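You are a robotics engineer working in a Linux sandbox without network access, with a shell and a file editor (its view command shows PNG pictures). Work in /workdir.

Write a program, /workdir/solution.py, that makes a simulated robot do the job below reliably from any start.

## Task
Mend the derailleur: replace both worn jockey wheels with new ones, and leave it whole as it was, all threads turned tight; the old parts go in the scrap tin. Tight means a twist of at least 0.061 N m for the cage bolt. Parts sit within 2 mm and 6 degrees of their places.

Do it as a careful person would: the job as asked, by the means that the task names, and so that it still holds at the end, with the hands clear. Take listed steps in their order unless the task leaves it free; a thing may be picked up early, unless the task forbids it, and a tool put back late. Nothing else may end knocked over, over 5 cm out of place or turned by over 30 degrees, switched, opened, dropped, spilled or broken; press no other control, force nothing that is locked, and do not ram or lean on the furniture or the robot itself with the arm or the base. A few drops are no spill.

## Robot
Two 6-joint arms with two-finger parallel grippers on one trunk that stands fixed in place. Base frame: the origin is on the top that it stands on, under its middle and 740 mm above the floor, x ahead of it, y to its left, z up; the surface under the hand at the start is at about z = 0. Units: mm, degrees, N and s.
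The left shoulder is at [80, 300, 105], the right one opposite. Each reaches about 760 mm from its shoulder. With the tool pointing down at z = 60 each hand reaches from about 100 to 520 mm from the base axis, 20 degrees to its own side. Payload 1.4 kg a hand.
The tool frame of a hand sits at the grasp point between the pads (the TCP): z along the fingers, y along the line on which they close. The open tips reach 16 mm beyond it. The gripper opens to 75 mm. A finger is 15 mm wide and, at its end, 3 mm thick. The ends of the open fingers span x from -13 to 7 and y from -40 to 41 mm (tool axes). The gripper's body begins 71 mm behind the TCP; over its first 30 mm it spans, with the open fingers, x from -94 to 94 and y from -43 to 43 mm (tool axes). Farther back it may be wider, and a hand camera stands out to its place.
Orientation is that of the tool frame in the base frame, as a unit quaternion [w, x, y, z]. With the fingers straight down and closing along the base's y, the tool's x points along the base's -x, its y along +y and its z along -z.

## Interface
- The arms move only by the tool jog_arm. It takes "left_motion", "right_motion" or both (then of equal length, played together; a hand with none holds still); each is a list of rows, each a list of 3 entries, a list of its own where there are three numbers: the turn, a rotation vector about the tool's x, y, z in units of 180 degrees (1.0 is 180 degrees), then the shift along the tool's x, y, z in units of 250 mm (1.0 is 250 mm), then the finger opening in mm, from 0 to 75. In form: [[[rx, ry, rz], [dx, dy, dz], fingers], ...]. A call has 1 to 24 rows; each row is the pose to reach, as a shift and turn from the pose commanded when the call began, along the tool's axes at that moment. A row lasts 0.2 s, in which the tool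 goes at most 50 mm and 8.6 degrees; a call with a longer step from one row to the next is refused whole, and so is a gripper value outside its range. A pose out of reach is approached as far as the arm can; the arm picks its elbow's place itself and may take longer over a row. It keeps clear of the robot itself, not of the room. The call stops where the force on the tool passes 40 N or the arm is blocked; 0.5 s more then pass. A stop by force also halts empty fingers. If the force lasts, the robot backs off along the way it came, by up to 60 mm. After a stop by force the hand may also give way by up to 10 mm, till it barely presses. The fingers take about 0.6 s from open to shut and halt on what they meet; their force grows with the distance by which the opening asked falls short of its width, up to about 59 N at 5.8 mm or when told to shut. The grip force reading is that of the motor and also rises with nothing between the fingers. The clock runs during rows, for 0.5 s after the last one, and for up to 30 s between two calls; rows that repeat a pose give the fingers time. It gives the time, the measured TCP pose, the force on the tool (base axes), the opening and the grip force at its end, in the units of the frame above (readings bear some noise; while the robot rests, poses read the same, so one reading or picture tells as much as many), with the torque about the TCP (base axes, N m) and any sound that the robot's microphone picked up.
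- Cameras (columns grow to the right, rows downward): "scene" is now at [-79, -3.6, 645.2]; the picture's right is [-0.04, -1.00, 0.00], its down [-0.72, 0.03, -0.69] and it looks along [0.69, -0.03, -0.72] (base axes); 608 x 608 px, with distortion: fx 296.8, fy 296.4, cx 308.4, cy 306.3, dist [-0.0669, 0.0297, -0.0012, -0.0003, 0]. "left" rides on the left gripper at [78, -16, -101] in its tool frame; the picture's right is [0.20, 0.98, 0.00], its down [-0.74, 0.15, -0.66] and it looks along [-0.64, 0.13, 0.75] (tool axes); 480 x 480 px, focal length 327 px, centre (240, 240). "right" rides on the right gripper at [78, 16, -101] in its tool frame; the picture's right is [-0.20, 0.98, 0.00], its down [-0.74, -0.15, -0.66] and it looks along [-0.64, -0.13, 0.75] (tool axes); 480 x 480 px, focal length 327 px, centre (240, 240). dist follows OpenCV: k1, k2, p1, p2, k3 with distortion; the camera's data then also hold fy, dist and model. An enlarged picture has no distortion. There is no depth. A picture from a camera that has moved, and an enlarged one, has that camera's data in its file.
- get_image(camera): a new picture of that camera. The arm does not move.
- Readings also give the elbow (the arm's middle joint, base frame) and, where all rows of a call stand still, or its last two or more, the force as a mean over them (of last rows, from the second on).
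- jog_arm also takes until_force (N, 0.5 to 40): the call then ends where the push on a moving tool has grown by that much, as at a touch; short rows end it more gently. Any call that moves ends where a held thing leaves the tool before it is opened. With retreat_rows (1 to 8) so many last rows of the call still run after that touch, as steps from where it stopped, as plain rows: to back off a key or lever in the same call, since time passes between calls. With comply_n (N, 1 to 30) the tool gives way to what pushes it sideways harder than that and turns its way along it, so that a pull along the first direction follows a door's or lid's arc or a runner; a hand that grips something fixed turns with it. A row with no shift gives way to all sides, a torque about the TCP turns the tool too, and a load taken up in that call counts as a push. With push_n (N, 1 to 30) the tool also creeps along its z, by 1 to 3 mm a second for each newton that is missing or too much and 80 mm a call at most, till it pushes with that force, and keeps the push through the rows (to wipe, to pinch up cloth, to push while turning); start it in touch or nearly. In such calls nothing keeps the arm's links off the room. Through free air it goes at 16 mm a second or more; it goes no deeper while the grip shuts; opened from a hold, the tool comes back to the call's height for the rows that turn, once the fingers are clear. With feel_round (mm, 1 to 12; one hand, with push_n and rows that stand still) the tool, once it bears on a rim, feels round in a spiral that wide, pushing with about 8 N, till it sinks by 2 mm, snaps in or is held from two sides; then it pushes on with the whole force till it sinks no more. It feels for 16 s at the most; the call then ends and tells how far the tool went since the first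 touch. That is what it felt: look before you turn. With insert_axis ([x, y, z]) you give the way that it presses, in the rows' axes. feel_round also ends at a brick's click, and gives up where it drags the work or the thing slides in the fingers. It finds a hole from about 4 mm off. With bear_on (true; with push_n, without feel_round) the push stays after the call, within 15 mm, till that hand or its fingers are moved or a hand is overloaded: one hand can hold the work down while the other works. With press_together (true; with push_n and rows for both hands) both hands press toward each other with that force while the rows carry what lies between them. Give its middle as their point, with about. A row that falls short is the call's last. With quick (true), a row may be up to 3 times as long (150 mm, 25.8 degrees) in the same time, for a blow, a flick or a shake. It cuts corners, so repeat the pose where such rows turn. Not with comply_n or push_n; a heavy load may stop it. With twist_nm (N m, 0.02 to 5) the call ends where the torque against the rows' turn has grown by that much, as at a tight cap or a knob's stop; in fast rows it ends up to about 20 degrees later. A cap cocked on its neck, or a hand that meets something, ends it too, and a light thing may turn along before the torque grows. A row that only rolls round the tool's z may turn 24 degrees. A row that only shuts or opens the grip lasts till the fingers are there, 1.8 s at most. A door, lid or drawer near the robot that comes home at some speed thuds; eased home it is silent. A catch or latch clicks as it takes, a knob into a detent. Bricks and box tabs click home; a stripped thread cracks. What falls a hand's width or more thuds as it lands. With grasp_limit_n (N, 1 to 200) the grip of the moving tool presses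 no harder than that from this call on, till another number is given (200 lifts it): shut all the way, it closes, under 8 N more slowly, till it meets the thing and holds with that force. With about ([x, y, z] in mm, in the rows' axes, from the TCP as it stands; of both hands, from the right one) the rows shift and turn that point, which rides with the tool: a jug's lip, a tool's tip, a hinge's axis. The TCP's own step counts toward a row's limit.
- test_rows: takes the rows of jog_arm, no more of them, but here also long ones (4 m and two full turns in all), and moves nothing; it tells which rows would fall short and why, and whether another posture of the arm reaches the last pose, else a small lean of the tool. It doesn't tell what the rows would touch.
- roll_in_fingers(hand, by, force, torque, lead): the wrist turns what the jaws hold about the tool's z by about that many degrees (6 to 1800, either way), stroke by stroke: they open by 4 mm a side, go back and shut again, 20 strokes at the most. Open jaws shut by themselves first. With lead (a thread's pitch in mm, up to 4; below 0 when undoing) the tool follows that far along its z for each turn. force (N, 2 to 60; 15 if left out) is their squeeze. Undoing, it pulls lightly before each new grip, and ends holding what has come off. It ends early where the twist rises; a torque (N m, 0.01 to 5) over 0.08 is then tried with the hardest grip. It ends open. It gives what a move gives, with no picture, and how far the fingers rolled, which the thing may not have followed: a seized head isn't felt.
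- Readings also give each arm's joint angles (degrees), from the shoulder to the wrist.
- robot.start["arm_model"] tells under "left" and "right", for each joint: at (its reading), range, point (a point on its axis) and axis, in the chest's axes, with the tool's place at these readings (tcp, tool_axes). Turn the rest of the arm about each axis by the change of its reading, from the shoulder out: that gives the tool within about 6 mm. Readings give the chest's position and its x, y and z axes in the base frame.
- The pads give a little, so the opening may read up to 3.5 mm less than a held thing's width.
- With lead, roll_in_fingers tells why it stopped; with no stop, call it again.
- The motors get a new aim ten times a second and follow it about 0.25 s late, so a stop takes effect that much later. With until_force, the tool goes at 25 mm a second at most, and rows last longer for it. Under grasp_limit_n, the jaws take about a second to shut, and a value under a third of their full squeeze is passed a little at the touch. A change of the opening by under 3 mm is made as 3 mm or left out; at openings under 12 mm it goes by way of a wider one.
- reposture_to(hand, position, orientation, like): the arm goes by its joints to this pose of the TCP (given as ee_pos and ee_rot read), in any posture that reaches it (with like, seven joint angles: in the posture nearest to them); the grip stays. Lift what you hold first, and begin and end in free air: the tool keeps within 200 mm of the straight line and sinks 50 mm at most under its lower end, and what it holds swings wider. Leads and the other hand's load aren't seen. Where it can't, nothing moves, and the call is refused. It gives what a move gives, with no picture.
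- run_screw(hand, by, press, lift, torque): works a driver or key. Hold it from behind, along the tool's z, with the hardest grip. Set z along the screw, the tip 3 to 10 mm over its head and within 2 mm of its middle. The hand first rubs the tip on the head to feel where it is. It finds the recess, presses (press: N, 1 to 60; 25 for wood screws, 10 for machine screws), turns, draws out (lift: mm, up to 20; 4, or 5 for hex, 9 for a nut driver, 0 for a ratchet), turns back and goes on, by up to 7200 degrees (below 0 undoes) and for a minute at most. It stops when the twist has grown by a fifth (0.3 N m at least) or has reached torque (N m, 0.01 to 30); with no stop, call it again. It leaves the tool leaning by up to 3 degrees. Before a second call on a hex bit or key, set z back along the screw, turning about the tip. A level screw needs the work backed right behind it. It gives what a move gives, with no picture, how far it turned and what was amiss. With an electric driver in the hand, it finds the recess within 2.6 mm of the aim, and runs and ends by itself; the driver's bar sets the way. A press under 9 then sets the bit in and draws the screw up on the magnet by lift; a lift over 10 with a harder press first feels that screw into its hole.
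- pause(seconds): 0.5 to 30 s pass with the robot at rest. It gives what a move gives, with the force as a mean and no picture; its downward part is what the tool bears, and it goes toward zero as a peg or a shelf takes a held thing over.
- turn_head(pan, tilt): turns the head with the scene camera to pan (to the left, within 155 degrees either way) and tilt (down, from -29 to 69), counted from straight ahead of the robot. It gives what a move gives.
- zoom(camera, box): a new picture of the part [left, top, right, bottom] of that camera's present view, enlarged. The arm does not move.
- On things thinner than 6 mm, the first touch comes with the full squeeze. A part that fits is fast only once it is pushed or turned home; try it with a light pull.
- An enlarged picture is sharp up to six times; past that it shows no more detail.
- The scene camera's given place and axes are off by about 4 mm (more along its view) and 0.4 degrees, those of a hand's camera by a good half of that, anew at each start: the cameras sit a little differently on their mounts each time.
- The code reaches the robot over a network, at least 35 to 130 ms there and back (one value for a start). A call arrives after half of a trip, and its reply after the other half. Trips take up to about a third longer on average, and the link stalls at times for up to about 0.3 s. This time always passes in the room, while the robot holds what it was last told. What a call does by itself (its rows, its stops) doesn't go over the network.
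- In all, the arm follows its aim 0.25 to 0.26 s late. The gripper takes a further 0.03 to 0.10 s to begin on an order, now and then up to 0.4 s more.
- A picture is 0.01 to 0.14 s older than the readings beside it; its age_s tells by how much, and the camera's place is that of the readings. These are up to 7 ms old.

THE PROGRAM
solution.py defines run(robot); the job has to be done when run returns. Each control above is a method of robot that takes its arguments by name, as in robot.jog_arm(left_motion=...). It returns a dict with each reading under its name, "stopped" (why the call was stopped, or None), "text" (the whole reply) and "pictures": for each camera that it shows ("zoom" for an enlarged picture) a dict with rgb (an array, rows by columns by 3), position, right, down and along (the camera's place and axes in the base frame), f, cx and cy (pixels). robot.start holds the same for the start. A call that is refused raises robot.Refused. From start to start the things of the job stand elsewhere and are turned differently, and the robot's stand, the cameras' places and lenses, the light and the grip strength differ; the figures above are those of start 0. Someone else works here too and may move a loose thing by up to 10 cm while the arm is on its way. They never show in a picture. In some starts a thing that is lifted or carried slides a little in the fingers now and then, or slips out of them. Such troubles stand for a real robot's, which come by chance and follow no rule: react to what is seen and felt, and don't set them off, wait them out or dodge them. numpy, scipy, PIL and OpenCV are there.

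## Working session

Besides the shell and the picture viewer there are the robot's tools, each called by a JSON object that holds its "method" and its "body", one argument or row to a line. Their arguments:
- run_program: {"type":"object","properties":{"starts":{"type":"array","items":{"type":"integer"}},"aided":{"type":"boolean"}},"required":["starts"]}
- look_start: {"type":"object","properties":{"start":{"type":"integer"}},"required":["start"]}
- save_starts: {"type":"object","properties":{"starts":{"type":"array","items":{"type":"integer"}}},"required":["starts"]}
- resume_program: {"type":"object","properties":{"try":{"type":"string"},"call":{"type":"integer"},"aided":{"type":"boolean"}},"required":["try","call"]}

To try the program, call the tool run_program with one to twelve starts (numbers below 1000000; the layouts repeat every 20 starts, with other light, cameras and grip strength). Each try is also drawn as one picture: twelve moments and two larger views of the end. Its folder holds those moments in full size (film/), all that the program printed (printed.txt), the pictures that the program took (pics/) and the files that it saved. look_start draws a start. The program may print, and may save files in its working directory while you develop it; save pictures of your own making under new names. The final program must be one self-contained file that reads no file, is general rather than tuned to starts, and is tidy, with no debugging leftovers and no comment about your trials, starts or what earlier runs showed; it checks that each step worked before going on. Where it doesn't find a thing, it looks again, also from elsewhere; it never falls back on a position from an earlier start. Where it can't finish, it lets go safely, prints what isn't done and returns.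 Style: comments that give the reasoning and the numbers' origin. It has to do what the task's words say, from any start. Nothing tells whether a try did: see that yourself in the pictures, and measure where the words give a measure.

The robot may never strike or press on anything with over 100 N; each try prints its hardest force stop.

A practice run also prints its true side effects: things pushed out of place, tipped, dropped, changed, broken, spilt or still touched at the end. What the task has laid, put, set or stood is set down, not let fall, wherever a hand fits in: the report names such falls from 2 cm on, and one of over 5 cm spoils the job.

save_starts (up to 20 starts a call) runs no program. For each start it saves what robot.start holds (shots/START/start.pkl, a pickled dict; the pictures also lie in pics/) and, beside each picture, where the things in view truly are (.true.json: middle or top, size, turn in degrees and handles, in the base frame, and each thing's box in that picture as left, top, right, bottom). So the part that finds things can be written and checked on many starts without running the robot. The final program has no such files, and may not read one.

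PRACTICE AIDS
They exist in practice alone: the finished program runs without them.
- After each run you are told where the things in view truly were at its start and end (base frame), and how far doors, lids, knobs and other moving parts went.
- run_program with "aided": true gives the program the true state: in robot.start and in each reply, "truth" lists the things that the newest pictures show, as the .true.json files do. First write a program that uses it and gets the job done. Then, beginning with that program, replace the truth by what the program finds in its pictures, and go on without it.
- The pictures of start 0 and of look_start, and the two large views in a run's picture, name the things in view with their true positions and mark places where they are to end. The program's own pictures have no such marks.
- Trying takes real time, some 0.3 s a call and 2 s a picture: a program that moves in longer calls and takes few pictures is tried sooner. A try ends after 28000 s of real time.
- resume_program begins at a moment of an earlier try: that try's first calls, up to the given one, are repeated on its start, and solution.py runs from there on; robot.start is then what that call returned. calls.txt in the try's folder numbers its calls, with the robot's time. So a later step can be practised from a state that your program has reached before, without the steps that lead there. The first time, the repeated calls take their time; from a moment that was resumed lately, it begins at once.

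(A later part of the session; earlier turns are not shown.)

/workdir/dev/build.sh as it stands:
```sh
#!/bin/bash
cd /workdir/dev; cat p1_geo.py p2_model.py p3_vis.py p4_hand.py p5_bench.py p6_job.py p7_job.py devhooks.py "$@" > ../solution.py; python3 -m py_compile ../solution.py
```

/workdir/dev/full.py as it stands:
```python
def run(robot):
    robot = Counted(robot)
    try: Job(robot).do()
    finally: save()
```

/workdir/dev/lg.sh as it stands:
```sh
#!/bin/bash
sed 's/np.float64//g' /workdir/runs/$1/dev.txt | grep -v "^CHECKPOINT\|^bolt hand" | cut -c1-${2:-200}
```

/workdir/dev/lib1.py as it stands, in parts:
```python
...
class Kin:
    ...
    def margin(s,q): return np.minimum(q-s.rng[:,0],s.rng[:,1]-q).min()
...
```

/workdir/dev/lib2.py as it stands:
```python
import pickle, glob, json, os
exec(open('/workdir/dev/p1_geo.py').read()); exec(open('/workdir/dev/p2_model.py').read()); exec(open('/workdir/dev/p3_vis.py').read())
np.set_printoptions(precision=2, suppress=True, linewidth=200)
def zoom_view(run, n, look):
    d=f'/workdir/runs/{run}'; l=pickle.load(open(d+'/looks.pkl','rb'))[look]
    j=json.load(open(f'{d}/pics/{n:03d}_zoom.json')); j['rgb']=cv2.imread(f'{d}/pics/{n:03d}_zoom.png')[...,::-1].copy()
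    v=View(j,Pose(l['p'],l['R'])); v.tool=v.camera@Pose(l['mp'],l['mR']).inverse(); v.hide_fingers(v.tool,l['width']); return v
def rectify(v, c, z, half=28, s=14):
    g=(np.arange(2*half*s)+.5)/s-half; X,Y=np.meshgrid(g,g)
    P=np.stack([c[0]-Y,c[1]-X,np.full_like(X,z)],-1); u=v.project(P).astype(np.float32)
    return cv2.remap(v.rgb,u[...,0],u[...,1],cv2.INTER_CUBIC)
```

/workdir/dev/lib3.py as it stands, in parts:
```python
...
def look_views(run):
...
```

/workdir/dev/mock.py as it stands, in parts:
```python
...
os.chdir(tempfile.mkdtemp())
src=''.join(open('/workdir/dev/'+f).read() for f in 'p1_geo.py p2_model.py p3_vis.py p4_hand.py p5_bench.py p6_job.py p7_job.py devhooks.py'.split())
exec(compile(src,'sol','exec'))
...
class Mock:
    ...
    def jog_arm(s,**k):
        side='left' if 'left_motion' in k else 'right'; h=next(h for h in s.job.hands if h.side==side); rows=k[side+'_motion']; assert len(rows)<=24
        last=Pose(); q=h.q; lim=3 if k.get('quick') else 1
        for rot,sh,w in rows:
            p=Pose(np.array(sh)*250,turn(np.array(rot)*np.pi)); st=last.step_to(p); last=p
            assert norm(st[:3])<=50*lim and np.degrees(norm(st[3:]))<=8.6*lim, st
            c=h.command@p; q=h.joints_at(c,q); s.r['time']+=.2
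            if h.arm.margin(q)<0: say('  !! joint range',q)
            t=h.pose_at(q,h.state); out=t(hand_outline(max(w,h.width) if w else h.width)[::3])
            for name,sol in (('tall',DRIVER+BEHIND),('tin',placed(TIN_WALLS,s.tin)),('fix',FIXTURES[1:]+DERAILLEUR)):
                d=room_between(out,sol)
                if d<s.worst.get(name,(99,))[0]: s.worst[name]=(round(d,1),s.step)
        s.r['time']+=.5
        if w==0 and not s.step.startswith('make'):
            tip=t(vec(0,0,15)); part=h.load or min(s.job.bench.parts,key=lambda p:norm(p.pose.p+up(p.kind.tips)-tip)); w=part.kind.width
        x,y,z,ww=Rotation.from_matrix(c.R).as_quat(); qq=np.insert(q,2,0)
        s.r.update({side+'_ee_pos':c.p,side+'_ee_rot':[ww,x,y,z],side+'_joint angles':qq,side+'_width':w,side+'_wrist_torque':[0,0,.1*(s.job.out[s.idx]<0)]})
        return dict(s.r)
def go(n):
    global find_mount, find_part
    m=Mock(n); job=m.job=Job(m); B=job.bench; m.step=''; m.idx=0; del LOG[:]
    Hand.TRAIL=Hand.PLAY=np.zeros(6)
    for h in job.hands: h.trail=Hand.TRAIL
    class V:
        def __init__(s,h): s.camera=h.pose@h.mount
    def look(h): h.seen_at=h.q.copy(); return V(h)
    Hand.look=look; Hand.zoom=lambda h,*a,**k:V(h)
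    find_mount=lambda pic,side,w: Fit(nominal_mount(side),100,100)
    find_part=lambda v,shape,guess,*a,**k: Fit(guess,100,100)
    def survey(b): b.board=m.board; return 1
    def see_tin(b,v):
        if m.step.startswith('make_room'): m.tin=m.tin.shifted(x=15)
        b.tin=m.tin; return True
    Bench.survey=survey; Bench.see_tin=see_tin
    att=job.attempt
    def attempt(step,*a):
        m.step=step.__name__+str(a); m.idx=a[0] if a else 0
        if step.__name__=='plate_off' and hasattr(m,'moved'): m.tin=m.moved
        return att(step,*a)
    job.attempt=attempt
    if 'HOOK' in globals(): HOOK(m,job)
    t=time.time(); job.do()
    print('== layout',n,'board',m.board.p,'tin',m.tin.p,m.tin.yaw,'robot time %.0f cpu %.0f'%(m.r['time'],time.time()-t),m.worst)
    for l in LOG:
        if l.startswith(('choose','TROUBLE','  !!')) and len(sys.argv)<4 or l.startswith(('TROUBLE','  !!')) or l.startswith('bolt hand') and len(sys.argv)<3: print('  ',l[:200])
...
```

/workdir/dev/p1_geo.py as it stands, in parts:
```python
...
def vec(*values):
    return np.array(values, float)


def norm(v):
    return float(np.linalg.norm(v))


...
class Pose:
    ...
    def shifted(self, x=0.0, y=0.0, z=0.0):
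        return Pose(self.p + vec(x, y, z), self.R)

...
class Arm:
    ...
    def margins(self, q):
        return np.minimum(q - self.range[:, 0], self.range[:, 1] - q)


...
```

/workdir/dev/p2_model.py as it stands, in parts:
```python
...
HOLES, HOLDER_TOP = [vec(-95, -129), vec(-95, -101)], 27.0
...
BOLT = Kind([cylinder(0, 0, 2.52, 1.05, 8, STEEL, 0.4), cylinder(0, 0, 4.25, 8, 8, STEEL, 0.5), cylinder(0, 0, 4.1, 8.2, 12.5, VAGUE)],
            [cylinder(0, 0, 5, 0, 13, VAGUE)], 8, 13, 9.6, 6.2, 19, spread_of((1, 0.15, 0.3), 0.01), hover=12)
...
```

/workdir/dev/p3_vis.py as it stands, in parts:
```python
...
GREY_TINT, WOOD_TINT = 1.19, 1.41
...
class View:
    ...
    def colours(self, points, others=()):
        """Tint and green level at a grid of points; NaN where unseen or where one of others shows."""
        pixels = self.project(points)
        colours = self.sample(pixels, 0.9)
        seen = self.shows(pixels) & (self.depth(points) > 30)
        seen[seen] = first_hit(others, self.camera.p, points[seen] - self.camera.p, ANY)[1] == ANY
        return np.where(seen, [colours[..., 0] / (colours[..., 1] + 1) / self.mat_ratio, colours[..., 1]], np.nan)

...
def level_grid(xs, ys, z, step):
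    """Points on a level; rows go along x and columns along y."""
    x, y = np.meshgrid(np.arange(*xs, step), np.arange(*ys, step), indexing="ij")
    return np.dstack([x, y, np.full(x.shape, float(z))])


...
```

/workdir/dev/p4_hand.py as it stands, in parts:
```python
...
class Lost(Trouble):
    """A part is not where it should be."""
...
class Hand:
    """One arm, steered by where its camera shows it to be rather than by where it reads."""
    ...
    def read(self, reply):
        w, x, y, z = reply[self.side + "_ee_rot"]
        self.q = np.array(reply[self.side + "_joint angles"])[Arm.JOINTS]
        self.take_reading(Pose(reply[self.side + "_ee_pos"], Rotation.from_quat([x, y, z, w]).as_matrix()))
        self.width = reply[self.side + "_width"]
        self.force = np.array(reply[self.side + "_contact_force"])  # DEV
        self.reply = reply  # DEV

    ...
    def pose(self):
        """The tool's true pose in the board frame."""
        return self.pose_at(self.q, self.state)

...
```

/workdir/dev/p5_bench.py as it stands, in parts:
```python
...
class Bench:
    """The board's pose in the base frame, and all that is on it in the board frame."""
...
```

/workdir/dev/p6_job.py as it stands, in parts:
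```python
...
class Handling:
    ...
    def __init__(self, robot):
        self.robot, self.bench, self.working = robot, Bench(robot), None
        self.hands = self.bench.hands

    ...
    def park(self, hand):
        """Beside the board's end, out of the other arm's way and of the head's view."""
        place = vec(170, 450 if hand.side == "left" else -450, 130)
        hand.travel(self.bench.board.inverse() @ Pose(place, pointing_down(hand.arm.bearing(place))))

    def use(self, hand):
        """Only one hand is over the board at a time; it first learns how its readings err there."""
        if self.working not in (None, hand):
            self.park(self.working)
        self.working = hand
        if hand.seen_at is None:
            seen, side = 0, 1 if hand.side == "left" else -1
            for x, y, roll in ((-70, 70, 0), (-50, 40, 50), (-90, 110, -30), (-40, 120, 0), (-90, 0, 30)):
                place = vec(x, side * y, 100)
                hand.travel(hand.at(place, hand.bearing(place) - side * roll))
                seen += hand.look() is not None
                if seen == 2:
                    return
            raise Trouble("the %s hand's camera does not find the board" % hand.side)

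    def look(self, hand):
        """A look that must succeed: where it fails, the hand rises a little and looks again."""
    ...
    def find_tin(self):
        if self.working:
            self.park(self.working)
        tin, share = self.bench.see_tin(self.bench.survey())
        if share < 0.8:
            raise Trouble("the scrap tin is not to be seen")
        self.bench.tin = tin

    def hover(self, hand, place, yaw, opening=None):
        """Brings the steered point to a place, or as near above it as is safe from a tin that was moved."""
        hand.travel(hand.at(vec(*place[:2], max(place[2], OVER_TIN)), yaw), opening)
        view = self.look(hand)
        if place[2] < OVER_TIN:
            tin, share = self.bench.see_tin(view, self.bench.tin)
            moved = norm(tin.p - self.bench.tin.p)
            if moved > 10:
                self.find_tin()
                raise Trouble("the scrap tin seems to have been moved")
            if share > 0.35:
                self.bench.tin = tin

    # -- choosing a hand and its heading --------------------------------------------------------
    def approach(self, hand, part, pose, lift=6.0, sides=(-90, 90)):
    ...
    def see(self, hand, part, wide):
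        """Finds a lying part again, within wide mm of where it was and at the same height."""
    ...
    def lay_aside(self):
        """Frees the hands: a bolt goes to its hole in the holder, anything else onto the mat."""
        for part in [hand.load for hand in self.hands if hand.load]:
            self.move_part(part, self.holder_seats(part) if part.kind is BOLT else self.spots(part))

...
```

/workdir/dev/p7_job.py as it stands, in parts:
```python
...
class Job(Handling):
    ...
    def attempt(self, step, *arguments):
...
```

```bash
cd /workdir/dev; cat lib3.py | head -80; ./lg.sh 029_start12 170 | grep -n "DONE\|STEP\|hop\|home\|holds" | head -40; grep -n "" ../runs/029_start12/calls.txt | sed -n '128,150p' | cut -c1-150; ls ../runs/029_start12/pics | head -100 | tr '\n' ' '
```

```text
exec(open('/workdir/dev/lib2.py').read())
exec(open('/workdir/dev/p4_hand.py').read())
def shot(s):
    st=pickle.load(open(f'/workdir/shots/{s}/start.pkl','rb')); p=dict(st['pictures']['scene']); j=json.load(open(f'/workdir/shots/{s}/pics/000_scene.json'))
    K=np.array([[p['f'],0,p['cx']-.5],[0,j.get('fy',p['f']),p['cy']-.5],[0,0,1]]); K2=K.copy(); K2[1,1]=p['f']
    p['rgb']=cv2.undistort(p['rgb'],K,np.array(j['dist']),None,K2)
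    T=json.load(open(f'/workdir/shots/{s}/pics/000_scene.true.json'))['things']
    return p,T
def fit_view(run, n):
    f=pickle.load(open(f'/workdir/runs/{run}/fits.pkl','rb'))[n]
    rgb=cv2.imdecode(f['rgb'],-1)
    v=View(dict(rgb=rgb,f=f['f'],cx=f['centre'][0]+.5,cy=f['centre'][1]+.5),Pose(f['cp'],f['cR']),f['ratio'])
    v.hidden=np.unpackbits(f['hidden'])[:v.hidden.size].reshape(v.hidden.shape)>0
    return v,Pose(f['p'],f['R']),(Pose(f['gp'],f['gR']) if f['gp'] is not None else None)
def draw(view, fits, name):
    im = cv2.resize(view.rgb, None, fx=2, fy=2, interpolation=cv2.INTER_CUBIC)
    for fit in fits:
        if hasattr(fit, 'pixels'):
            for u, g in zip(fit.pixels, fit.agree):
                cv2.circle(im, tuple(int(v) for v in np.round((u * 2 + .5) * 16)), 22, (0, 255, 0) if g else (255, 0, 255), -1, cv2.LINE_AA, 4)
    cv2.imwrite(name, im[..., ::-1])
def look_views(run):
    d=f'/workdir/runs/{run}'; L=pickle.load(open(d+'/looks.pkl','rb')); st=pickle.load(open('/workdir/shots/0/start.pkl','rb'))
    fs=sorted(f for f in glob.glob(d+'/pics/*.png') if f.endswith(('_left.png','_right.png')))
    J=[json.load(open(f[:-4]+'.json')) for f in fs]; out=[]
    for l in L:
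        if 'rgb' in l: rgb=cv2.imdecode(l['rgb'],-1)
        else:
            c=(Arm(st,l['side']).forward(l['q'])[0]@nominal_mount(l['side'])).p
            k=int(np.argmin([norm(c-j['position']) for j in J])); rgb=cv2.imread(fs[k])[...,::-1].copy()
        v=View(dict(rgb=rgb,f=l['f'],cx=l['centre'][0]+.5,cy=l['centre'][1]+.5),Pose(l['p'],l['R']))
        v.tool=v.camera@Pose(l['mp'],l['mR']).inverse(); v.hide_fingers(v.tool,l['width']); v.l=l; out.append(v)
    return out
1:STEP 0 finding the board [0, 0]
19:STEP 1 making room at the holder [22, 41.9]
20:STEP 2 easing the right cage bolt [22, 41.9]
31:STEP 3 taking out the left cage bolt [50, 116.7]
51:holds left cage bolt [-1.31  0.   24.49] r t 258.7 tip [-39.61  35.05  64.4 ] yaw 133.0 tilt 0.6 w 6.9 grip 54.1 F [2.3 1.3 0.1] T [0.02, 0.0, -0.04]  
59:   hop left cage bolt [0. 0.] [-1.88 -0.68 -2.47] F 1 t 287
60:  home left cage bolt [-1.58 -0.42  5.84]
61:   hop left cage bolt [0. 0.] [-1.01 -0.04 -2.22] F 2 t 295
62:  home left cage bolt [-0.23 -0.4   5.87]
63:   hop left cage bolt [0. 0.] [-0.16 -0.56 -2.02] F 2 t 305
64:  home left cage bolt [-0.96  1.27  5.8 ]
66:   hop left cage bolt [0.7 0. ] [ 0.66  0.   -0.78] F 2 t 321
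67:   hop left cage bolt [0.22 0.67] [ 0.63  0.31 -0.82] F 4 t 328
68:   hop left cage bolt [-0.57  0.41] [-0.39 -1.41 -3.93] F 1 t 336
69:  home left cage bolt [ 0.15 -0.88  0.34]
70:DONE left cage bolt [ -94.85 -101.88   19.  ] t 341.3 calls 166 [([240.0, -207.0, 26.0], 165.0, 0), ([294.0, -140.0, 60.0], 91.0, 0)]
71:STEP 4 taking out the right cage bolt [166, 341.3]
82:holds right cage bolt [ 1.12  0.   23.57] r t 413.4 tip [-40.71 -35.06  63.46] yaw 122.8 tilt 0.4 w 6.9 grip 54.1 F [1.1 1.2 0.2] T [0.01, -0.02, -0.07]  
89:   hop right cage bolt [0. 0.] [-0.22 -0.05 -1.05] F 4 t 438
90:   hop right cage bolt [0. 0.] [-0.25 -0.21 -1.01] F 4 t 441
91:   hop right cage bolt [0. 0.] [-0.6  -0.31 -1.08] F 3 t 448
93:   hop right cage bolt [0.7 0. ] [-0.43 -0.69 -4.43] F -0 t 460
94:  home right cage bolt [-0.21  0.05 -0.26]
95:DONE right cage bolt [ -95.21 -128.95   19.  ] t 465.7 calls 233 [([240.0, -206.0, 26.0], 165.0, 0), ([239.0, -233.0, 26.0], 157.0, 0)]
96:STEP 5 taking off the cage plate [233, 465.7]
101:holds cage plate [-1.26  0.1  10.52] r t 484.5 tip [-39.66  -0.39  53.6 ] yaw 89.1 tilt 0.2 w 15.0 grip 33.7 F [2.7 1.  0.2] T [0.01, 0.05, 0.0]  
105:DONE cage plate [ -85.13 -214.69   23.97] t 503.3 calls 259 [([250.0, -320.0, 22.0], -90.0, 0)]
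106:STEP 6 scrapping the right worn wheel [259, 503.3]
109:holds right worn wheel [-0.46  0.03 11.64] r t 524.1 tip [-39.88 -36.25  46.64] yaw 82.4 tilt 0.2 w 46.8 grip 32.1 F [-0.2 -0.6  1.1] T [0.0, 0.0, 0.01]  
114:DONE right worn wheel [  17.08 -213.06   17.08] t 545.1 calls 280 [([295.0, -68.0, 50.0], -91.0, 0), ([353.0, -317.0, 17.0], -177.0, 0)]
115:STEP 7 scrapping the left worn wheel [280, 545.1]
118:holds left worn wheel [ 0.12  1.15 11.58] r t 565.1 tip [-38.76  35.99  46.58] yaw 52.9 tilt 0.2 w 47.1 grip 32.0 F [1.2 0.8 0.7] T [-0.03, 0.07, 0.04]  
122:DONE left worn wheel [  69.75 -218.2    17.11] t 585.7 calls 302 [([405.0, -323.0, 17.0], -150.0, 0), ([353.0, -317.0, 17.0], -177.0, 0)]
123:STEP 8 fitting the right new wheel [302, 585.7]
130:holds right new wheel [-0.84 -0.11  9.96] r t 622.5 tip [-69.82 144.34  19.82] yaw 57.8 tilt 0.3 w 47.4 grip 32.3 F [-1.8 -1.5  0.2] T [0.02, 0.04, -0.01]  
132:   hop right new wheel [0. 0.] [-0.09 -0.36 -3.63] F -0 t 639
133:  home right new wheel [-0.18  0.37  1.62]
135:DONE right new wheel [-39.37 -37.01  50.09] t 644.7 calls 341 [([296.0, -142.0, 50.0], -66.0, 0), ([265.0, 125.0, 25.0], -90.0, 0)]
136:STEP 9 fitting the left new wheel [341, 644.7]
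143:holds left new wheel [-0.06  0.    9.75] r t 677.8 tip [-68.82 231.13  19.67] yaw 13.3 tilt 0.0 w 46.2 grip 32.0 F [2.2 5.  2.6] T [-0.07, -0.01, 0.0]  
128:128 290.7 s jog_arm
129:129 292.1 s jog_arm
130:130 293.6 s jog_arm
131:131 295.0 s jog_arm
132:132 297.0 s jog_arm
133:133 297.1 s get_image
134:134 298.9 s jog_arm
135:135 300.3 s jog_arm
136:136 301.7 s jog_arm
137:137 303.4 s jog_arm
138:138 305.2 s jog_arm
139:139 307.2 s jog_arm
140:140 307.3 s get_image
141:141 309.1 s jog_arm
142:142 311.1 s jog_arm
143:143 311.2 s get_image
144:144 311.4 s zoom
145:145 313.5 s jog_arm
146:146 314.9 s jog_arm
147:147 315.0 s get_image
148:148 316.5 s jog_arm
149:149 317.9 s jog_arm
150:150 319.4 s jog_arm
000_left.json 000_left.png 000_right.json 000_right.png 000_scene.json 000_scene.png 001_zoom.json 001_zoom.png 005_zoom.json 005_zoom.png 006_zoom.json 006_zoom.png 009_zoom.json 009_zoom.png 010_zoom.json 010_zoom.png 014_zoom.json 014_zoom.png 017_left.json 017_left.png 019_left.json 019_left.png 024_right.json 024_right.png 027_right.json 027_right.png 032_right.json 032_right.png 034_zoom.json 034_zoom.png 041_right.json 041_right.png 042_zoom.json 042_zoom.png 057_right.json 057_right.png 058_zoom.json 058_zoom.png 070_right.json 070_right.png 072_zoom.json 072_zoom.png 078_right.json 078_right.png 079_zoom.json 079_zoom.png 097_right.json 097_right.png 098_zoom.json 098_zoom.png 111_right.json 111_right.png 112_zoom.json 112_zoom.png 126_right.json 126_right.png 127_zoom.json 127_zoom.png 132_right.json 132_right.png 133_zoom.json 133_zoom.png 135_right.json 135_right.png 136_zoom.json 136_zoom.png 142_right.json 142_right.png 144_right.json 144_right.png 145_zoom.json 145_zoom.png 151_right.json 151_right.png 157_right.json 157_right.png 163_right.json 163_right.png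 171_right.json 171_right.png 174_right.json 174_right.png 175_zoom.json 175_zoom.png 178_right.json 178_right.png 196_right.json 196_right.png 199_right.json 199_right.png 204_right.json 204_right.png 206_zoom.json 206_zoom.png 212_right.json 212_right.png 213_zoom.json 213_zoom.png 224_right.json 224_right.png 
```

```bash
cd /workdir/dev; ls ../runs/029_start12/pics/*.png | sed 's/.*\///' | tr '\n' ' ' | cut -c600-1500; python3 - <<'EOF'
import cv2, numpy as np
ims=[]
for n in ('178_right',):
    im=cv2.imread('/workdir/runs/029_start12/pics/%s.png'%n); ims.append(cv2.resize(im,None,fx=2,fy=2,interpolation=cv2.INTER_CUBIC))
cv2.imwrite('/workdir/pics/m.png',np.hstack(ims))
EOF
```

```text
right.png 204_right.png 206_zoom.png 212_right.png 213_zoom.png 224_right.png 225_zoom.png 229_right.png 230_zoom.png 233_right.png 234_zoom.png 239_right.png 241_right.png 242_zoom.png 246_right.png 259_right.png 260_zoom.png 262_right.png 269_right.png 272_right.png 276_right.png 277_zoom.png 284_right.png 285_zoom.png 291_right.png 292_zoom.png 297_right.png 298_zoom.png 299_right.png 304_right.png 308_right.png 313_right.png 314_zoom.png 320_right.png 321_zoom.png 322_right.png 326_right.png 331_right.png 337_right.png 338_zoom.png 343_right.png 344_zoom.png 345_right.png 350_right.png 351_zoom.png 356_right.png 357_zoom.png 366_right.png 367_zoom.png 372_right.png 374_right.png 375_zoom.png 377_right.png 381_right.png 384_right.png 385_zoom.png 386_right.png 390_right.png 391_zoom.png 395_right.png 396_zoom.png 406_right.png 407_zoom.png 412_right.png 414_right.png 415_zoom.png 418_r
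```

View /workdir/pics/m.png

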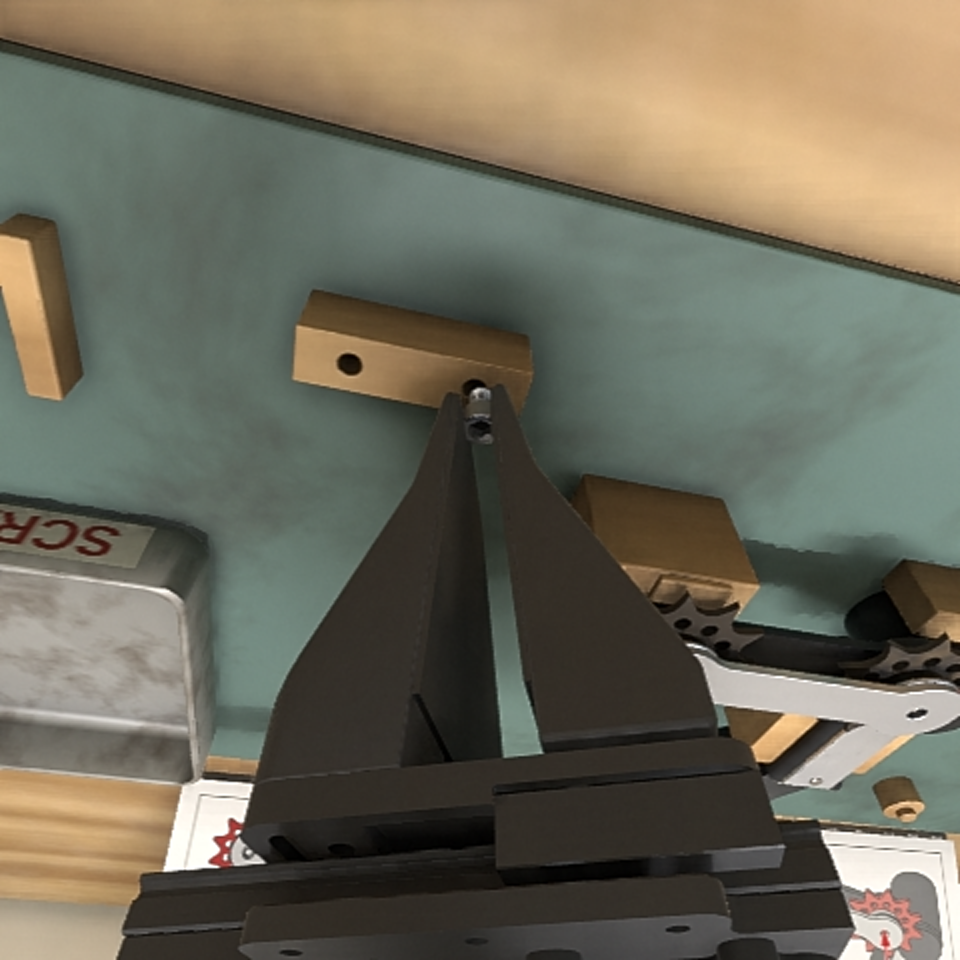

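```bash
cd /workdir/dev; python3 - <<'EOF'
import cv2, numpy as np
ims=[]
for n in ('199_right','239_right','262_right','269_right','272_right','276_right'):
    im=cv2.imread('/workdir/runs/029_start12/pics/%s.png'%n)[60:300,100:380]; ims.append(cv2.resize(im,None,fx=2,fy=2,interpolation=cv2.INTER_CUBIC))
cv2.imwrite('/workdir/pics/m.png',np.vstack([np.hstack(ims[:3]),np.hstack(ims[3:])]))
EOF
```

```text
(no output)
```

View /workdir/pics/m.png

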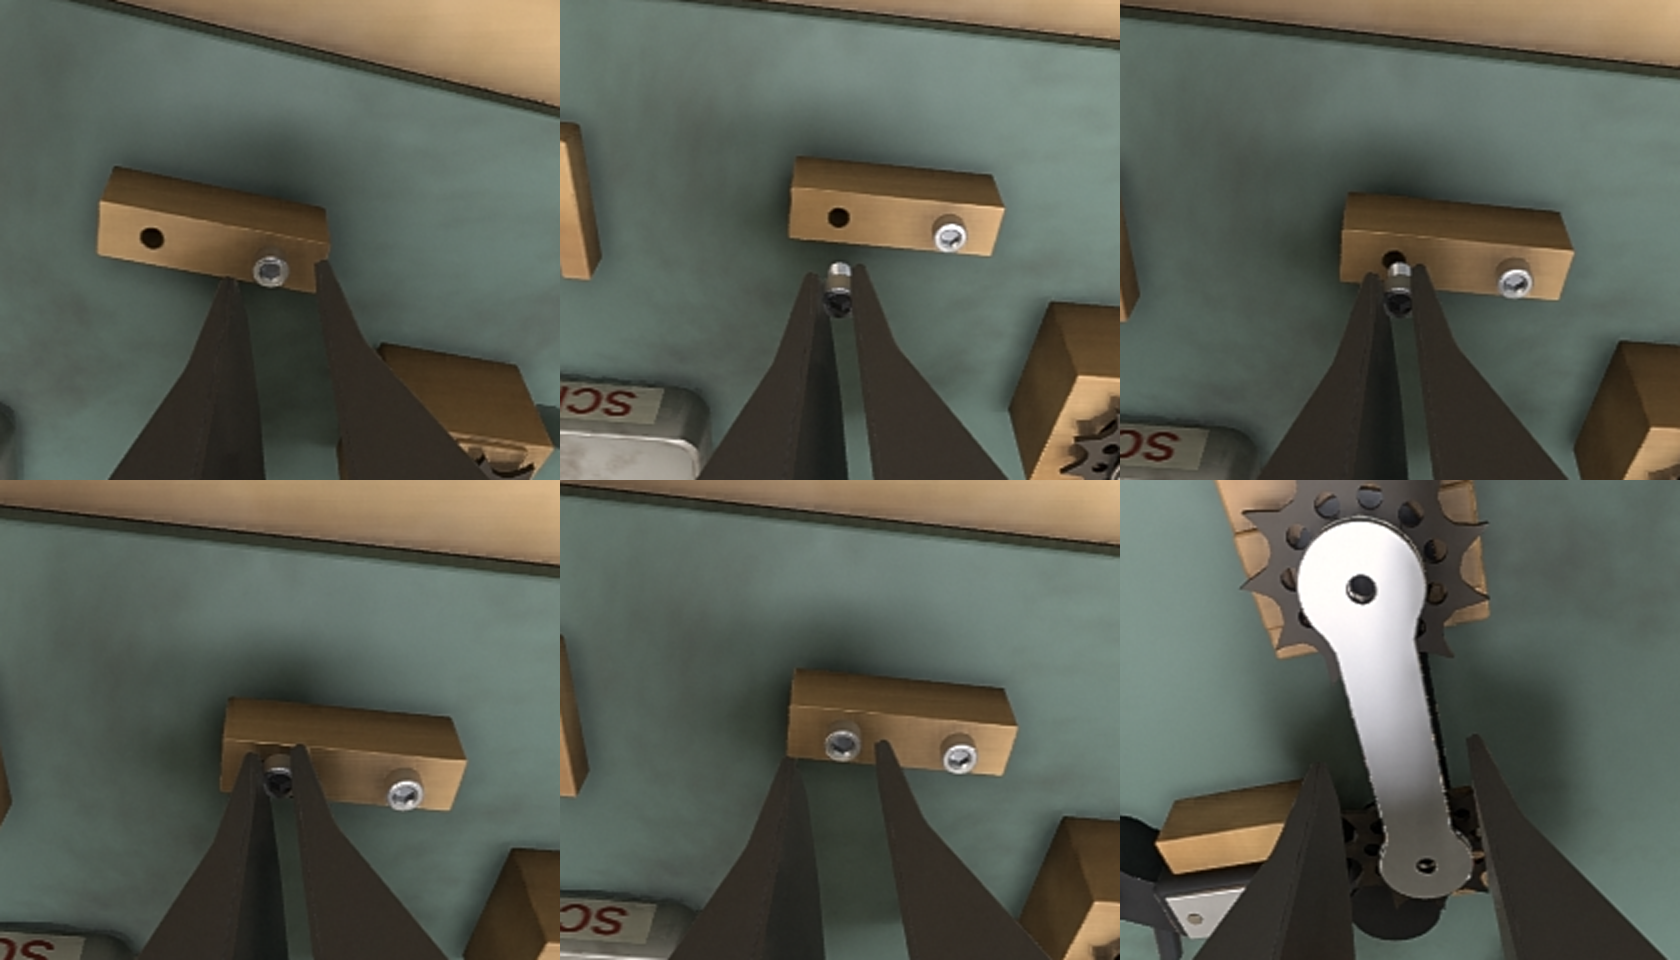

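```bash
cd /workdir/dev; cat > t33.py <<'EOF'
exec(open('/workdir/dev/lib3.py').read())
for run in ('029_start12','029_start0','029_start6'):
    V=look_views(run)
    for i,v in enumerate(V):
        if norm(v.tool.p[:2]-vec(-95,-115))<60 and v.tool.p[2]>50:
            out=[]
            for h in HOLES:
                g=level_grid((-2.5,2.6),(-2.5,2.6),32,0.5)+np.r_[h,0]
                t,gr=v.colours(g)
                out.append('%.2f %.2f %.2f notwood %.2f'%(*np.nanpercentile(t,(10,50,90)),np.mean(t<WOOD_TINT-0.08)) if np.isfinite(t).any() else 'hidden')
            print(run,i,v.l['t'],v.l['width'],round(v.mat_ratio,2),' | '.join(out))
EOF
python3 t33.py; cat lib2.py | head -20
```

```text
029_start12 2 37.8 75.0 0.86 1.38 1.44 1.65 notwood 0.00 | 1.38 1.47 1.74 notwood 0.00
029_start12 14 272.1 6.9 0.86 1.40 1.43 1.63 notwood 0.00 | 1.44 1.48 1.62 notwood 0.00
029_start12 15 274.2 6.9 0.86 1.40 1.43 1.67 notwood 0.00 | 1.31 1.48 1.69 notwood 0.07
029_start12 16 282.3 6.9 0.86 1.39 1.43 1.60 notwood 0.00 | 1.18 1.21 1.23 notwood 0.30
029_start12 20 311.1 6.9 0.86 1.40 1.43 1.63 notwood 0.00 | 1.35 1.49 1.68 notwood 0.05
029_start12 21 314.9 6.9 0.86 1.39 1.42 1.58 notwood 0.00 | 1.18 1.20 1.22 notwood 0.24
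029_start12 28 426.9 6.9 0.86 1.45 1.47 1.70 notwood 0.00 | 1.15 1.17 1.26 notwood 1.00
029_start12 29 429.0 6.9 0.86 1.43 1.47 1.62 notwood 0.00 | 1.14 1.17 1.27 notwood 1.00
029_start12 30 434.4 6.9 0.86 1.18 1.21 1.24 notwood 0.34 | 1.15 1.17 1.25 notwood 1.00
029_start12 31 451.9 6.9 0.86 1.45 1.48 1.70 notwood 0.02 | 1.16 1.18 1.26 notwood 1.00
029_start12 32 454.3 6.9 0.86 1.19 1.20 1.24 notwood 0.35 | 1.15 1.17 1.26 notwood 0.99
029_start12 72 801.4 19.2 0.86 1.16 1.20 1.26 notwood 1.00 | 1.15 1.18 1.27 notwood 1.00
029_start12 80 898.4 18.6 0.86 1.40 1.42 1.65 notwood 0.00 | 1.17 1.20 1.30 notwood 0.98
029_start0 2 28.7 74.9 0.84 1.40 1.46 1.70 notwood 0.00 | 1.42 1.50 1.86 notwood 0.00
029_start0 14 266.9 6.6 0.84 1.41 1.43 1.60 notwood 0.00 | 1.44 1.47 1.58 notwood 0.00
029_start0 15 269.2 6.6 0.84 1.42 1.44 1.59 notwood 0.00 | 1.44 1.48 1.66 notwood 0.00
029_start0 16 273.2 6.6 0.84 1.40 1.43 1.57 notwood 0.00 | 1.20 1.23 1.27 notwood 0.17
029_start0 23 369.4 6.6 0.85 1.42 1.45 1.59 notwood 0.00 | 1.14 1.17 1.25 notwood 0.99
029_start0 24 371.7 6.6 0.84 1.43 1.45 1.53 notwood 0.00 | 1.15 1.19 1.26 notwood 1.00
029_start0 25 375.8 6.6 0.85 1.43 1.46 1.57 notwood 0.00 | 1.15 1.17 1.25 notwood 0.98
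029_start0 26 383.4 6.6 0.85 1.37 1.41 1.47 notwood 0.05 | 1.14 1.19 1.25 notwood 1.00
029_start0 99 1129.6 18.3 0.84 1.43 1.47 1.57 notwood 0.00 | 1.13 1.17 1.21 notwood 1.00
029_start6 2 27.6 75.0 0.87 1.38 1.42 1.61 notwood 0.05 | 1.39 1.45 1.76 notwood 0.00
029_start6 14 291.6 6.8 0.86 1.51 1.53 1.95 notwood 0.00 | 1.37 1.46 1.81 notwood 0.07
029_start6 15 293.4 6.8 0.86 1.49 1.52 2.00 notwood 0.00 | 1.18 1.37 1.89 notwood 0.29
029_start6 16 300.5 6.8 0.86 1.47 1.51 1.64 notwood 0.00 | 1.18 1.20 1.35 notwood 0.40
029_start6 20 329.1 6.8 0.86 1.49 1.51 1.70 notwood 0.00 | 1.42 1.48 1.61 notwood 0.02
029_start6 21 334.9 6.8 0.86 hidden | 1.22 1.24 1.40 notwood 0.32
029_start6 22 373.7 6.8 0.86 1.49 1.53 1.54 notwood 0.00 | 1.29 1.43 1.58 notwood 0.11
029_start6 23 379.2 6.8 0.86 1.49 1.50 1.54 notwood 0.00 | 1.18 1.22 1.25 notwood 0.40
029_start6 30 481.1 7.1 0.86 1.39 1.44 1.54 notwood 0.00 | 1.13 1.14 1.21 notwood 0.98
029_start6 31 483.5 7.1 0.86 1.24 1.42 1.85 notwood 0.19 | 1.13 1.15 1.23 notwood 0.99
029_start6 32 491.9 7.1 0.86 1.19 1.27 1.34 notwood 0.47 | 1.14 1.16 1.23 notwood 0.99
import pickle, glob, json, os
exec(open('/workdir/dev/p1_geo.py').read()); exec(open('/workdir/dev/p2_model.py').read()); exec(open('/workdir/dev/p3_vis.py').read())
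np.set_printoptions(precision=2, suppress=True, linewidth=200)
def zoom_view(run, n, look):
    d=f'/workdir/runs/{run}'; l=pickle.load(open(d+'/looks.pkl','rb'))[look]
    j=json.load(open(f'{d}/pics/{n:03d}_zoom.json')); j['rgb']=cv2.imread(f'{d}/pics/{n:03d}_zoom.png')[...,::-1].copy()
    v=View(j,Pose(l['p'],l['R'])); v.tool=v.camera@Pose(l['mp'],l['mR']).inverse(); v.hide_fingers(v.tool,l['width']); return v
def rectify(v, c, z, half=28, s=14):
    g=(np.arange(2*half*s)+.5)/s-half; X,Y=np.meshgrid(g,g)
    P=np.stack([c[0]-Y,c[1]-X,np.full_like(X,z)],-1); u=v.project(P).astype(np.float32)
    return cv2.remap(v.rgb,u[...,0],u[...,1],cv2.INTER_CUBIC)
```

```bash
cd /workdir/dev; python3 - <<'EOF'
def sub(f, a, b, n=1):
    s=open(f).read(); assert s.count(a)>=1, (f,a); assert n!=1 or s.count(a)==1, (f,a,s.count(a)); open(f,'w').write(s.replace(a,b))
def between(f, a, b, new):
    s=open(f).read(); i=s.index(a); j=s.index(b,i); open(f,'w').write(s[:i]+new+s[j:])
f='p6_job.py'
sub(f, '''        hand.look()
        self.see(hand, part, 4)
        if norm(part.pose.p - seat.pose.p) > (3 if seat.rise else 10):
            raise Lost(part, "did not stay in its place")
''', '''        view = self.look(hand)
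        if part.kind is BOLT:  # standing in the holder, its head is a grey spot on the wood
            part.pose = seat.pose
            tint = view.colours(part.pose.p + level_grid((-2, 2.1), (-2, 2.1), BOLT.top, 0.5))[0]
            stays = np.mean(tint > (GREY_TINT + WOOD_TINT) / 2) < 0.5
        else:
            self.see(hand, part, 4)
            stays = norm(part.pose.p - seat.pose.p) < (3 if seat.rise else 10)
        if not stays:
            raise Lost(part, "did not stay in its place")
''')
f='p7_job.py'
s=open(f).read()
s=s[:s.index('        if self.working:\n            self.lay_aside()')]+'''        for last_step in (self.lay_aside, self.withdraw):
            try:
                self.attempt(last_step)
            except (Trouble, self.robot.Refused) as trouble:
                print("Not cleared away: %s." % trouble)
'''
open(f,'w').write(s)
f='p6_job.py'
sub(f, '''    def use(self, hand):
        """Only one hand is over the board at a time; it first learns how its readings err there."""
        if self.working not in (None, hand):
            self.park(self.working)
''', '''    def withdraw(self):
        if self.working:
            self.park(self.working)
        self.working = None

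    def use(self, hand):
        """Only one hand is over the board at a time; it first learns how its readings err there."""
        if self.working is not hand:
            self.withdraw()
''')
sub(f, '''        if self.working:
            self.park(self.working)
        tin, share''', '''        self.withdraw()
        tin, share''')
f='mock.py'
sub(f, "if h.arm.margin(q)<0:", "if h.arm.margins(q).min()<0:")
sub(f, ",side+'_wrist_torque':[0,0,.1*(s.job.out[s.idx]<0)]})", "})\n        s.r['stopped']='torque' if 'twist_nm' in k and s.job.out[s.idx]<=0 else None")
sub(f, "Hand.TRAIL=Hand.PLAY=np.zeros(6)", "Hand.TRAIL=np.zeros(6)")
sub(f, "        def __init__(s,h): s.camera=h.pose@h.mount\n", "        def __init__(s,h): s.camera=h.pose@h.mount\n        def colours(s,g): return np.ones((2,3,3))\n")
between(f, "    def see_tin(b,v):", "    Bench.survey=", '''    def see_tin(b,v,guess=None):
        if m.step.startswith('make_room') and not guess: m.tin=m.tin.shifted(x=15)
        return m.tin,1.0
''')
EOF
./build.sh full.py; time python3 mock.py 0; time python3 mock.py 12 6 | cut -c1-220
```

```text
Both jockey wheels are replaced and both bolts are tight.
== layout 0 board [335. -55.   0.] tin [  45. -215.    9.] -0.0 robot time 936 cpu 73 {'tall': (11.1, 'fit_wheel(0,)'), 'tin': (8.0, 'scrap(0,)'), 'fix': (0.3, 'unscrew(1,)')}
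   bolt hand [('right', array([ -3.06, -48.38, 131.62])), ('left', array([   5.17, -163.99, -123.99]))]
   bolt hand [('right', array([ -3.06, -39.93, 140.07])), ('left', array([  -1.93, -143.62,   36.38]))]
   choose left cage bolt [1.44] right [ -95. -101.   19.] (None, np.float64(38.624874174304296))
   bolt hand [('right', array([ -3.06, -48.38, 131.62])), ('left', array([   5.17, -163.99, -123.99]))]
   choose right cage bolt [1.44] right [ -95. -129.   19.] (None, np.float64(32.76255207314202))
   choose cage plate [  inf  1.71 91.05   inf] right [ -84. -215.   24.] (90.0, 90.0)
   choose cage plate [  inf  1.71 91.05   inf] right [ -84. -215.   24.] (90.0, 90.0)
   choose right worn wheel [ 1.06  1.24 91.83 92.06] right [  19. -215.   17.] (np.float64(41.62294889924283), np.float64(-4.194907194035977))
   choose right worn wheel [ 1.06  1.24 91.83 92.06] right [  19. -215.   17.] (np.float64(41.62294889924283), np.float64(-4.194907194035977))
   choose left worn wheel [ 0.49 91.23] right [  71. -215.   17.] (np.float64(50.07226325168759), np.float64(-0.06240737238118754))
   choose left worn wheel [ 0.49 91.23] right [  71. -215.   17.] (np.float64(50.07226325168759), np.float64(-0.06240737238118754))
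   choose right new wheel [0.69 1.12] right [-40. -36.  50.] (np.float64(62.254179545148475), np.float64(41.62294889924283))
   choose right new wheel [0.69 1.12] right [-40. -36.  50.] (np.float64(62.254179545148475), np.float64(41.62294889924283))
   choose left new wheel [3.39 0.37] left [-40.  36.  50.] (np.float64(-31.380951436819203), np.float64(-108.61871072115024))
   choose left new wheel [3.39 0.37] left [-40.  36.  50.] (np.float64(-31.380951436819203), np.float64(-108.61871072115024))
   choose cage plate [  inf  1.61 90.97   inf] right [-40.   0.  58.] (89.99999655963984, 90.0)
   choose cage plate [  inf  1.61 90.97   inf] right [-40.   0.  58.] (89.99999655963984, 90.0)
   bolt hand [('right', array([ -3.06, -48.38, 131.62])), ('left', array([   5.17, -163.99, -123.99]))]
   bolt hand [('right', array([ -3.06, -48.4 , 131.6 ]))]
   bolt hand [('right', array([ -3.06, -39.93, 140.07])), ('left', array([  -1.93, -143.62,   36.38]))]
   bolt hand [('right', array([ -3.06, -39.93, 140.07]))]
   bolt hand [('right', array([ -3.06, -39.93, 140.07])), ('left', array([  -1.93, -143.73,   36.27]))]
   bolt hand [('right', array([ -3.06, -39.93, 140.07])), ('left', array([  -1.93, -143.73,   36.27]))]
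   bolt hand [('right', array([ -3.06, -39.93, 140.07])), ('left', array([  -1.93, -143.73,   36.27]))]
   bolt hand [('right', array([ -3.06, -48.4 , 131.6 ])), ('left', array([   5.17, -164.09, -124.09]))]
   bolt hand [('right', array([ -3.06, -48.4 , 131.6 ])), ('left', array([   5.17, -164.09, -124.09]))]
   bolt hand [('right', array([ -3.06, -48.4 , 131.6 ])), ('left', array([   5.17, -164.09, -124.09]))]
Both jockey wheels are replaced and both bolts are tight.
== layout 12 board [ 335. -105.    0.] tin [  45. -215.    9.] -0.0 robot time 912 cpu 90 {'tall': (10.9, 'fit_wheel(0,)'), 'tin': (7.4, 'scrap(1,)'), 'fix': (0.3, 'unscrew(1,)')}
   choose left cage bolt [1.44] right [ -95. -101.   19.] (None, np.float64(27.54954797570099))
   choose right cage bolt [1.44] right [ -95. -129.   19.] (None, np.float64(20.10823973336437))
   choose cage plate [  inf  1.86 96.27   inf] right [ -84. -215.   24.] (90.0, 90.0)
   choose cage plate [  inf  1.86 96.27   inf] right [ -84. -215.   24.] (90.0, 90.0)
   choose right worn wheel [ 0.94  1.21 95.05 95.28] right [  19. -215.   17.] (np.float64(44.06538648566766), np.float64(-3.9110744360615115))
   choose right worn wheel [ 0.94  1.21 95.05 95.28] right [  19. -215.   17.] (np.float64(44.06538648566766), np.float64(-3.9110744360615115))
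   choose left worn wheel [ 0.57 91.2 ] right [  71. -215.   17.] (np.float64(54.49580031730193), np.float64(1.6752824124780261))
   choose left worn wheel [ 0.57 91.2 ] right [  71. -215.   17.] (np.float64(54.49580031730193), np.float64(1.6752824124780261))
   choose right new wheel [0.63 4.64] right [-40. -36.  50.] (np.float64(58.90504143697339), np.float64(44.06538648566766))
   choose right new wheel [0.63 4.64] right [-40. -36.  50.] (np.float64(58.90504143697339), np.float64(44.06538648566766))
   choose left new wheel [0.43 0.33] right [-40.  36.  50.] (np.float64(124.2442494849738), np.float64(49.49580031730193))
   choose left new wheel [0.43 0.33] right [-40.  36.  50.] (np.float64(124.2442494849738), np.float64(49.49580031730193))
   choose cage plate [  inf  1.99 96.03   inf] right [-40.   0.  58.] (89.99999734520401, 90.0)
   choose cage plate [  inf  1.99 96.03   inf] right [-40.   0.  58.] (89.99999734520401, 90.0)
Both jockey wheels are replaced and both bolts are tight.
== layout 6 board [335.  45.   0.] tin [  45. -215.    9.] -0.0 robot time 965 cpu 56 {'tall': (11.1, 'fit_wheel(0,)'), 'tin': (8.1, 'scrap(1,)'), 'fix': (0.3, 'unscrew(1,)')}
   choose left cage bolt [1.44] left [ -95. -101.   19.] (None, np.float64(-63.197314960527265))
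   choose right cage bolt [1.44] left [ -95. -129.   19.] (None, np.float64(-64.90313012682346))
   choose cage plate [  inf  1.48 10.7    inf] right [ -84. -215.   24.] (90.0, 90.0)
   choose cage plate [  inf  1.48 10.7    inf] right [ -84. -215.   24.] (90.0, 90.0)
   choose right worn wheel [ 1.15  1.33 16.4  18.16] right [  19. -215.   17.] (np.float64(42.74917947321711), np.float64(-1.1551910719171872))
   choose right worn wheel [ 1.15  1.33 16.4  18.16] right [  19. -215.   17.] (np.float64(42.74917947321711), np.float64(-1.1551910719171872))
   choose left worn wheel [ 1.97 17.48] right [  71. -215.   17.] (np.float64(103.33797749222919), np.float64(0.5832692883857362))
   choose left worn wheel [ 1.97 17.48] right [  71. -215.   17.] (np.float64(103.33797749222919), np.float64(0.5832692883857362))
   choose right new wheel [6.4  1.04] left [-40. -36.  50.] (np.float64(-28.250707054493176), np.float64(-41.098580146006555))
   choose right new wheel [6.4  1.04] left [-40. -36.  50.] (np.float64(-28.250707054493176), np.float64(-41.098580146006555))
   choose left new wheel [24.06  0.43] left [-40.  36.  50.] (np.float64(-6.983868586604842), np.float64(-108.0068103437728))
   choose left new wheel [24.06  0.43] left [-40.  36.  50.] (np.float64(-6.983868586604842), np.float64(-108.0068103437728))
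   choose cage plate [  inf  1.42 11.09   inf] right [-40.   0.  58.] (89.99999390463711, 90.0)
   choose cage plate [  inf  1.42 11.09   inf] right [-40.   0.  58.] (89.99999390463711, 90.0)
real	1m13.574s
user	1m13.691s
sys	0m0.041s

real	2m26.593s
user	2m26.519s
sys	0m0.087s
```

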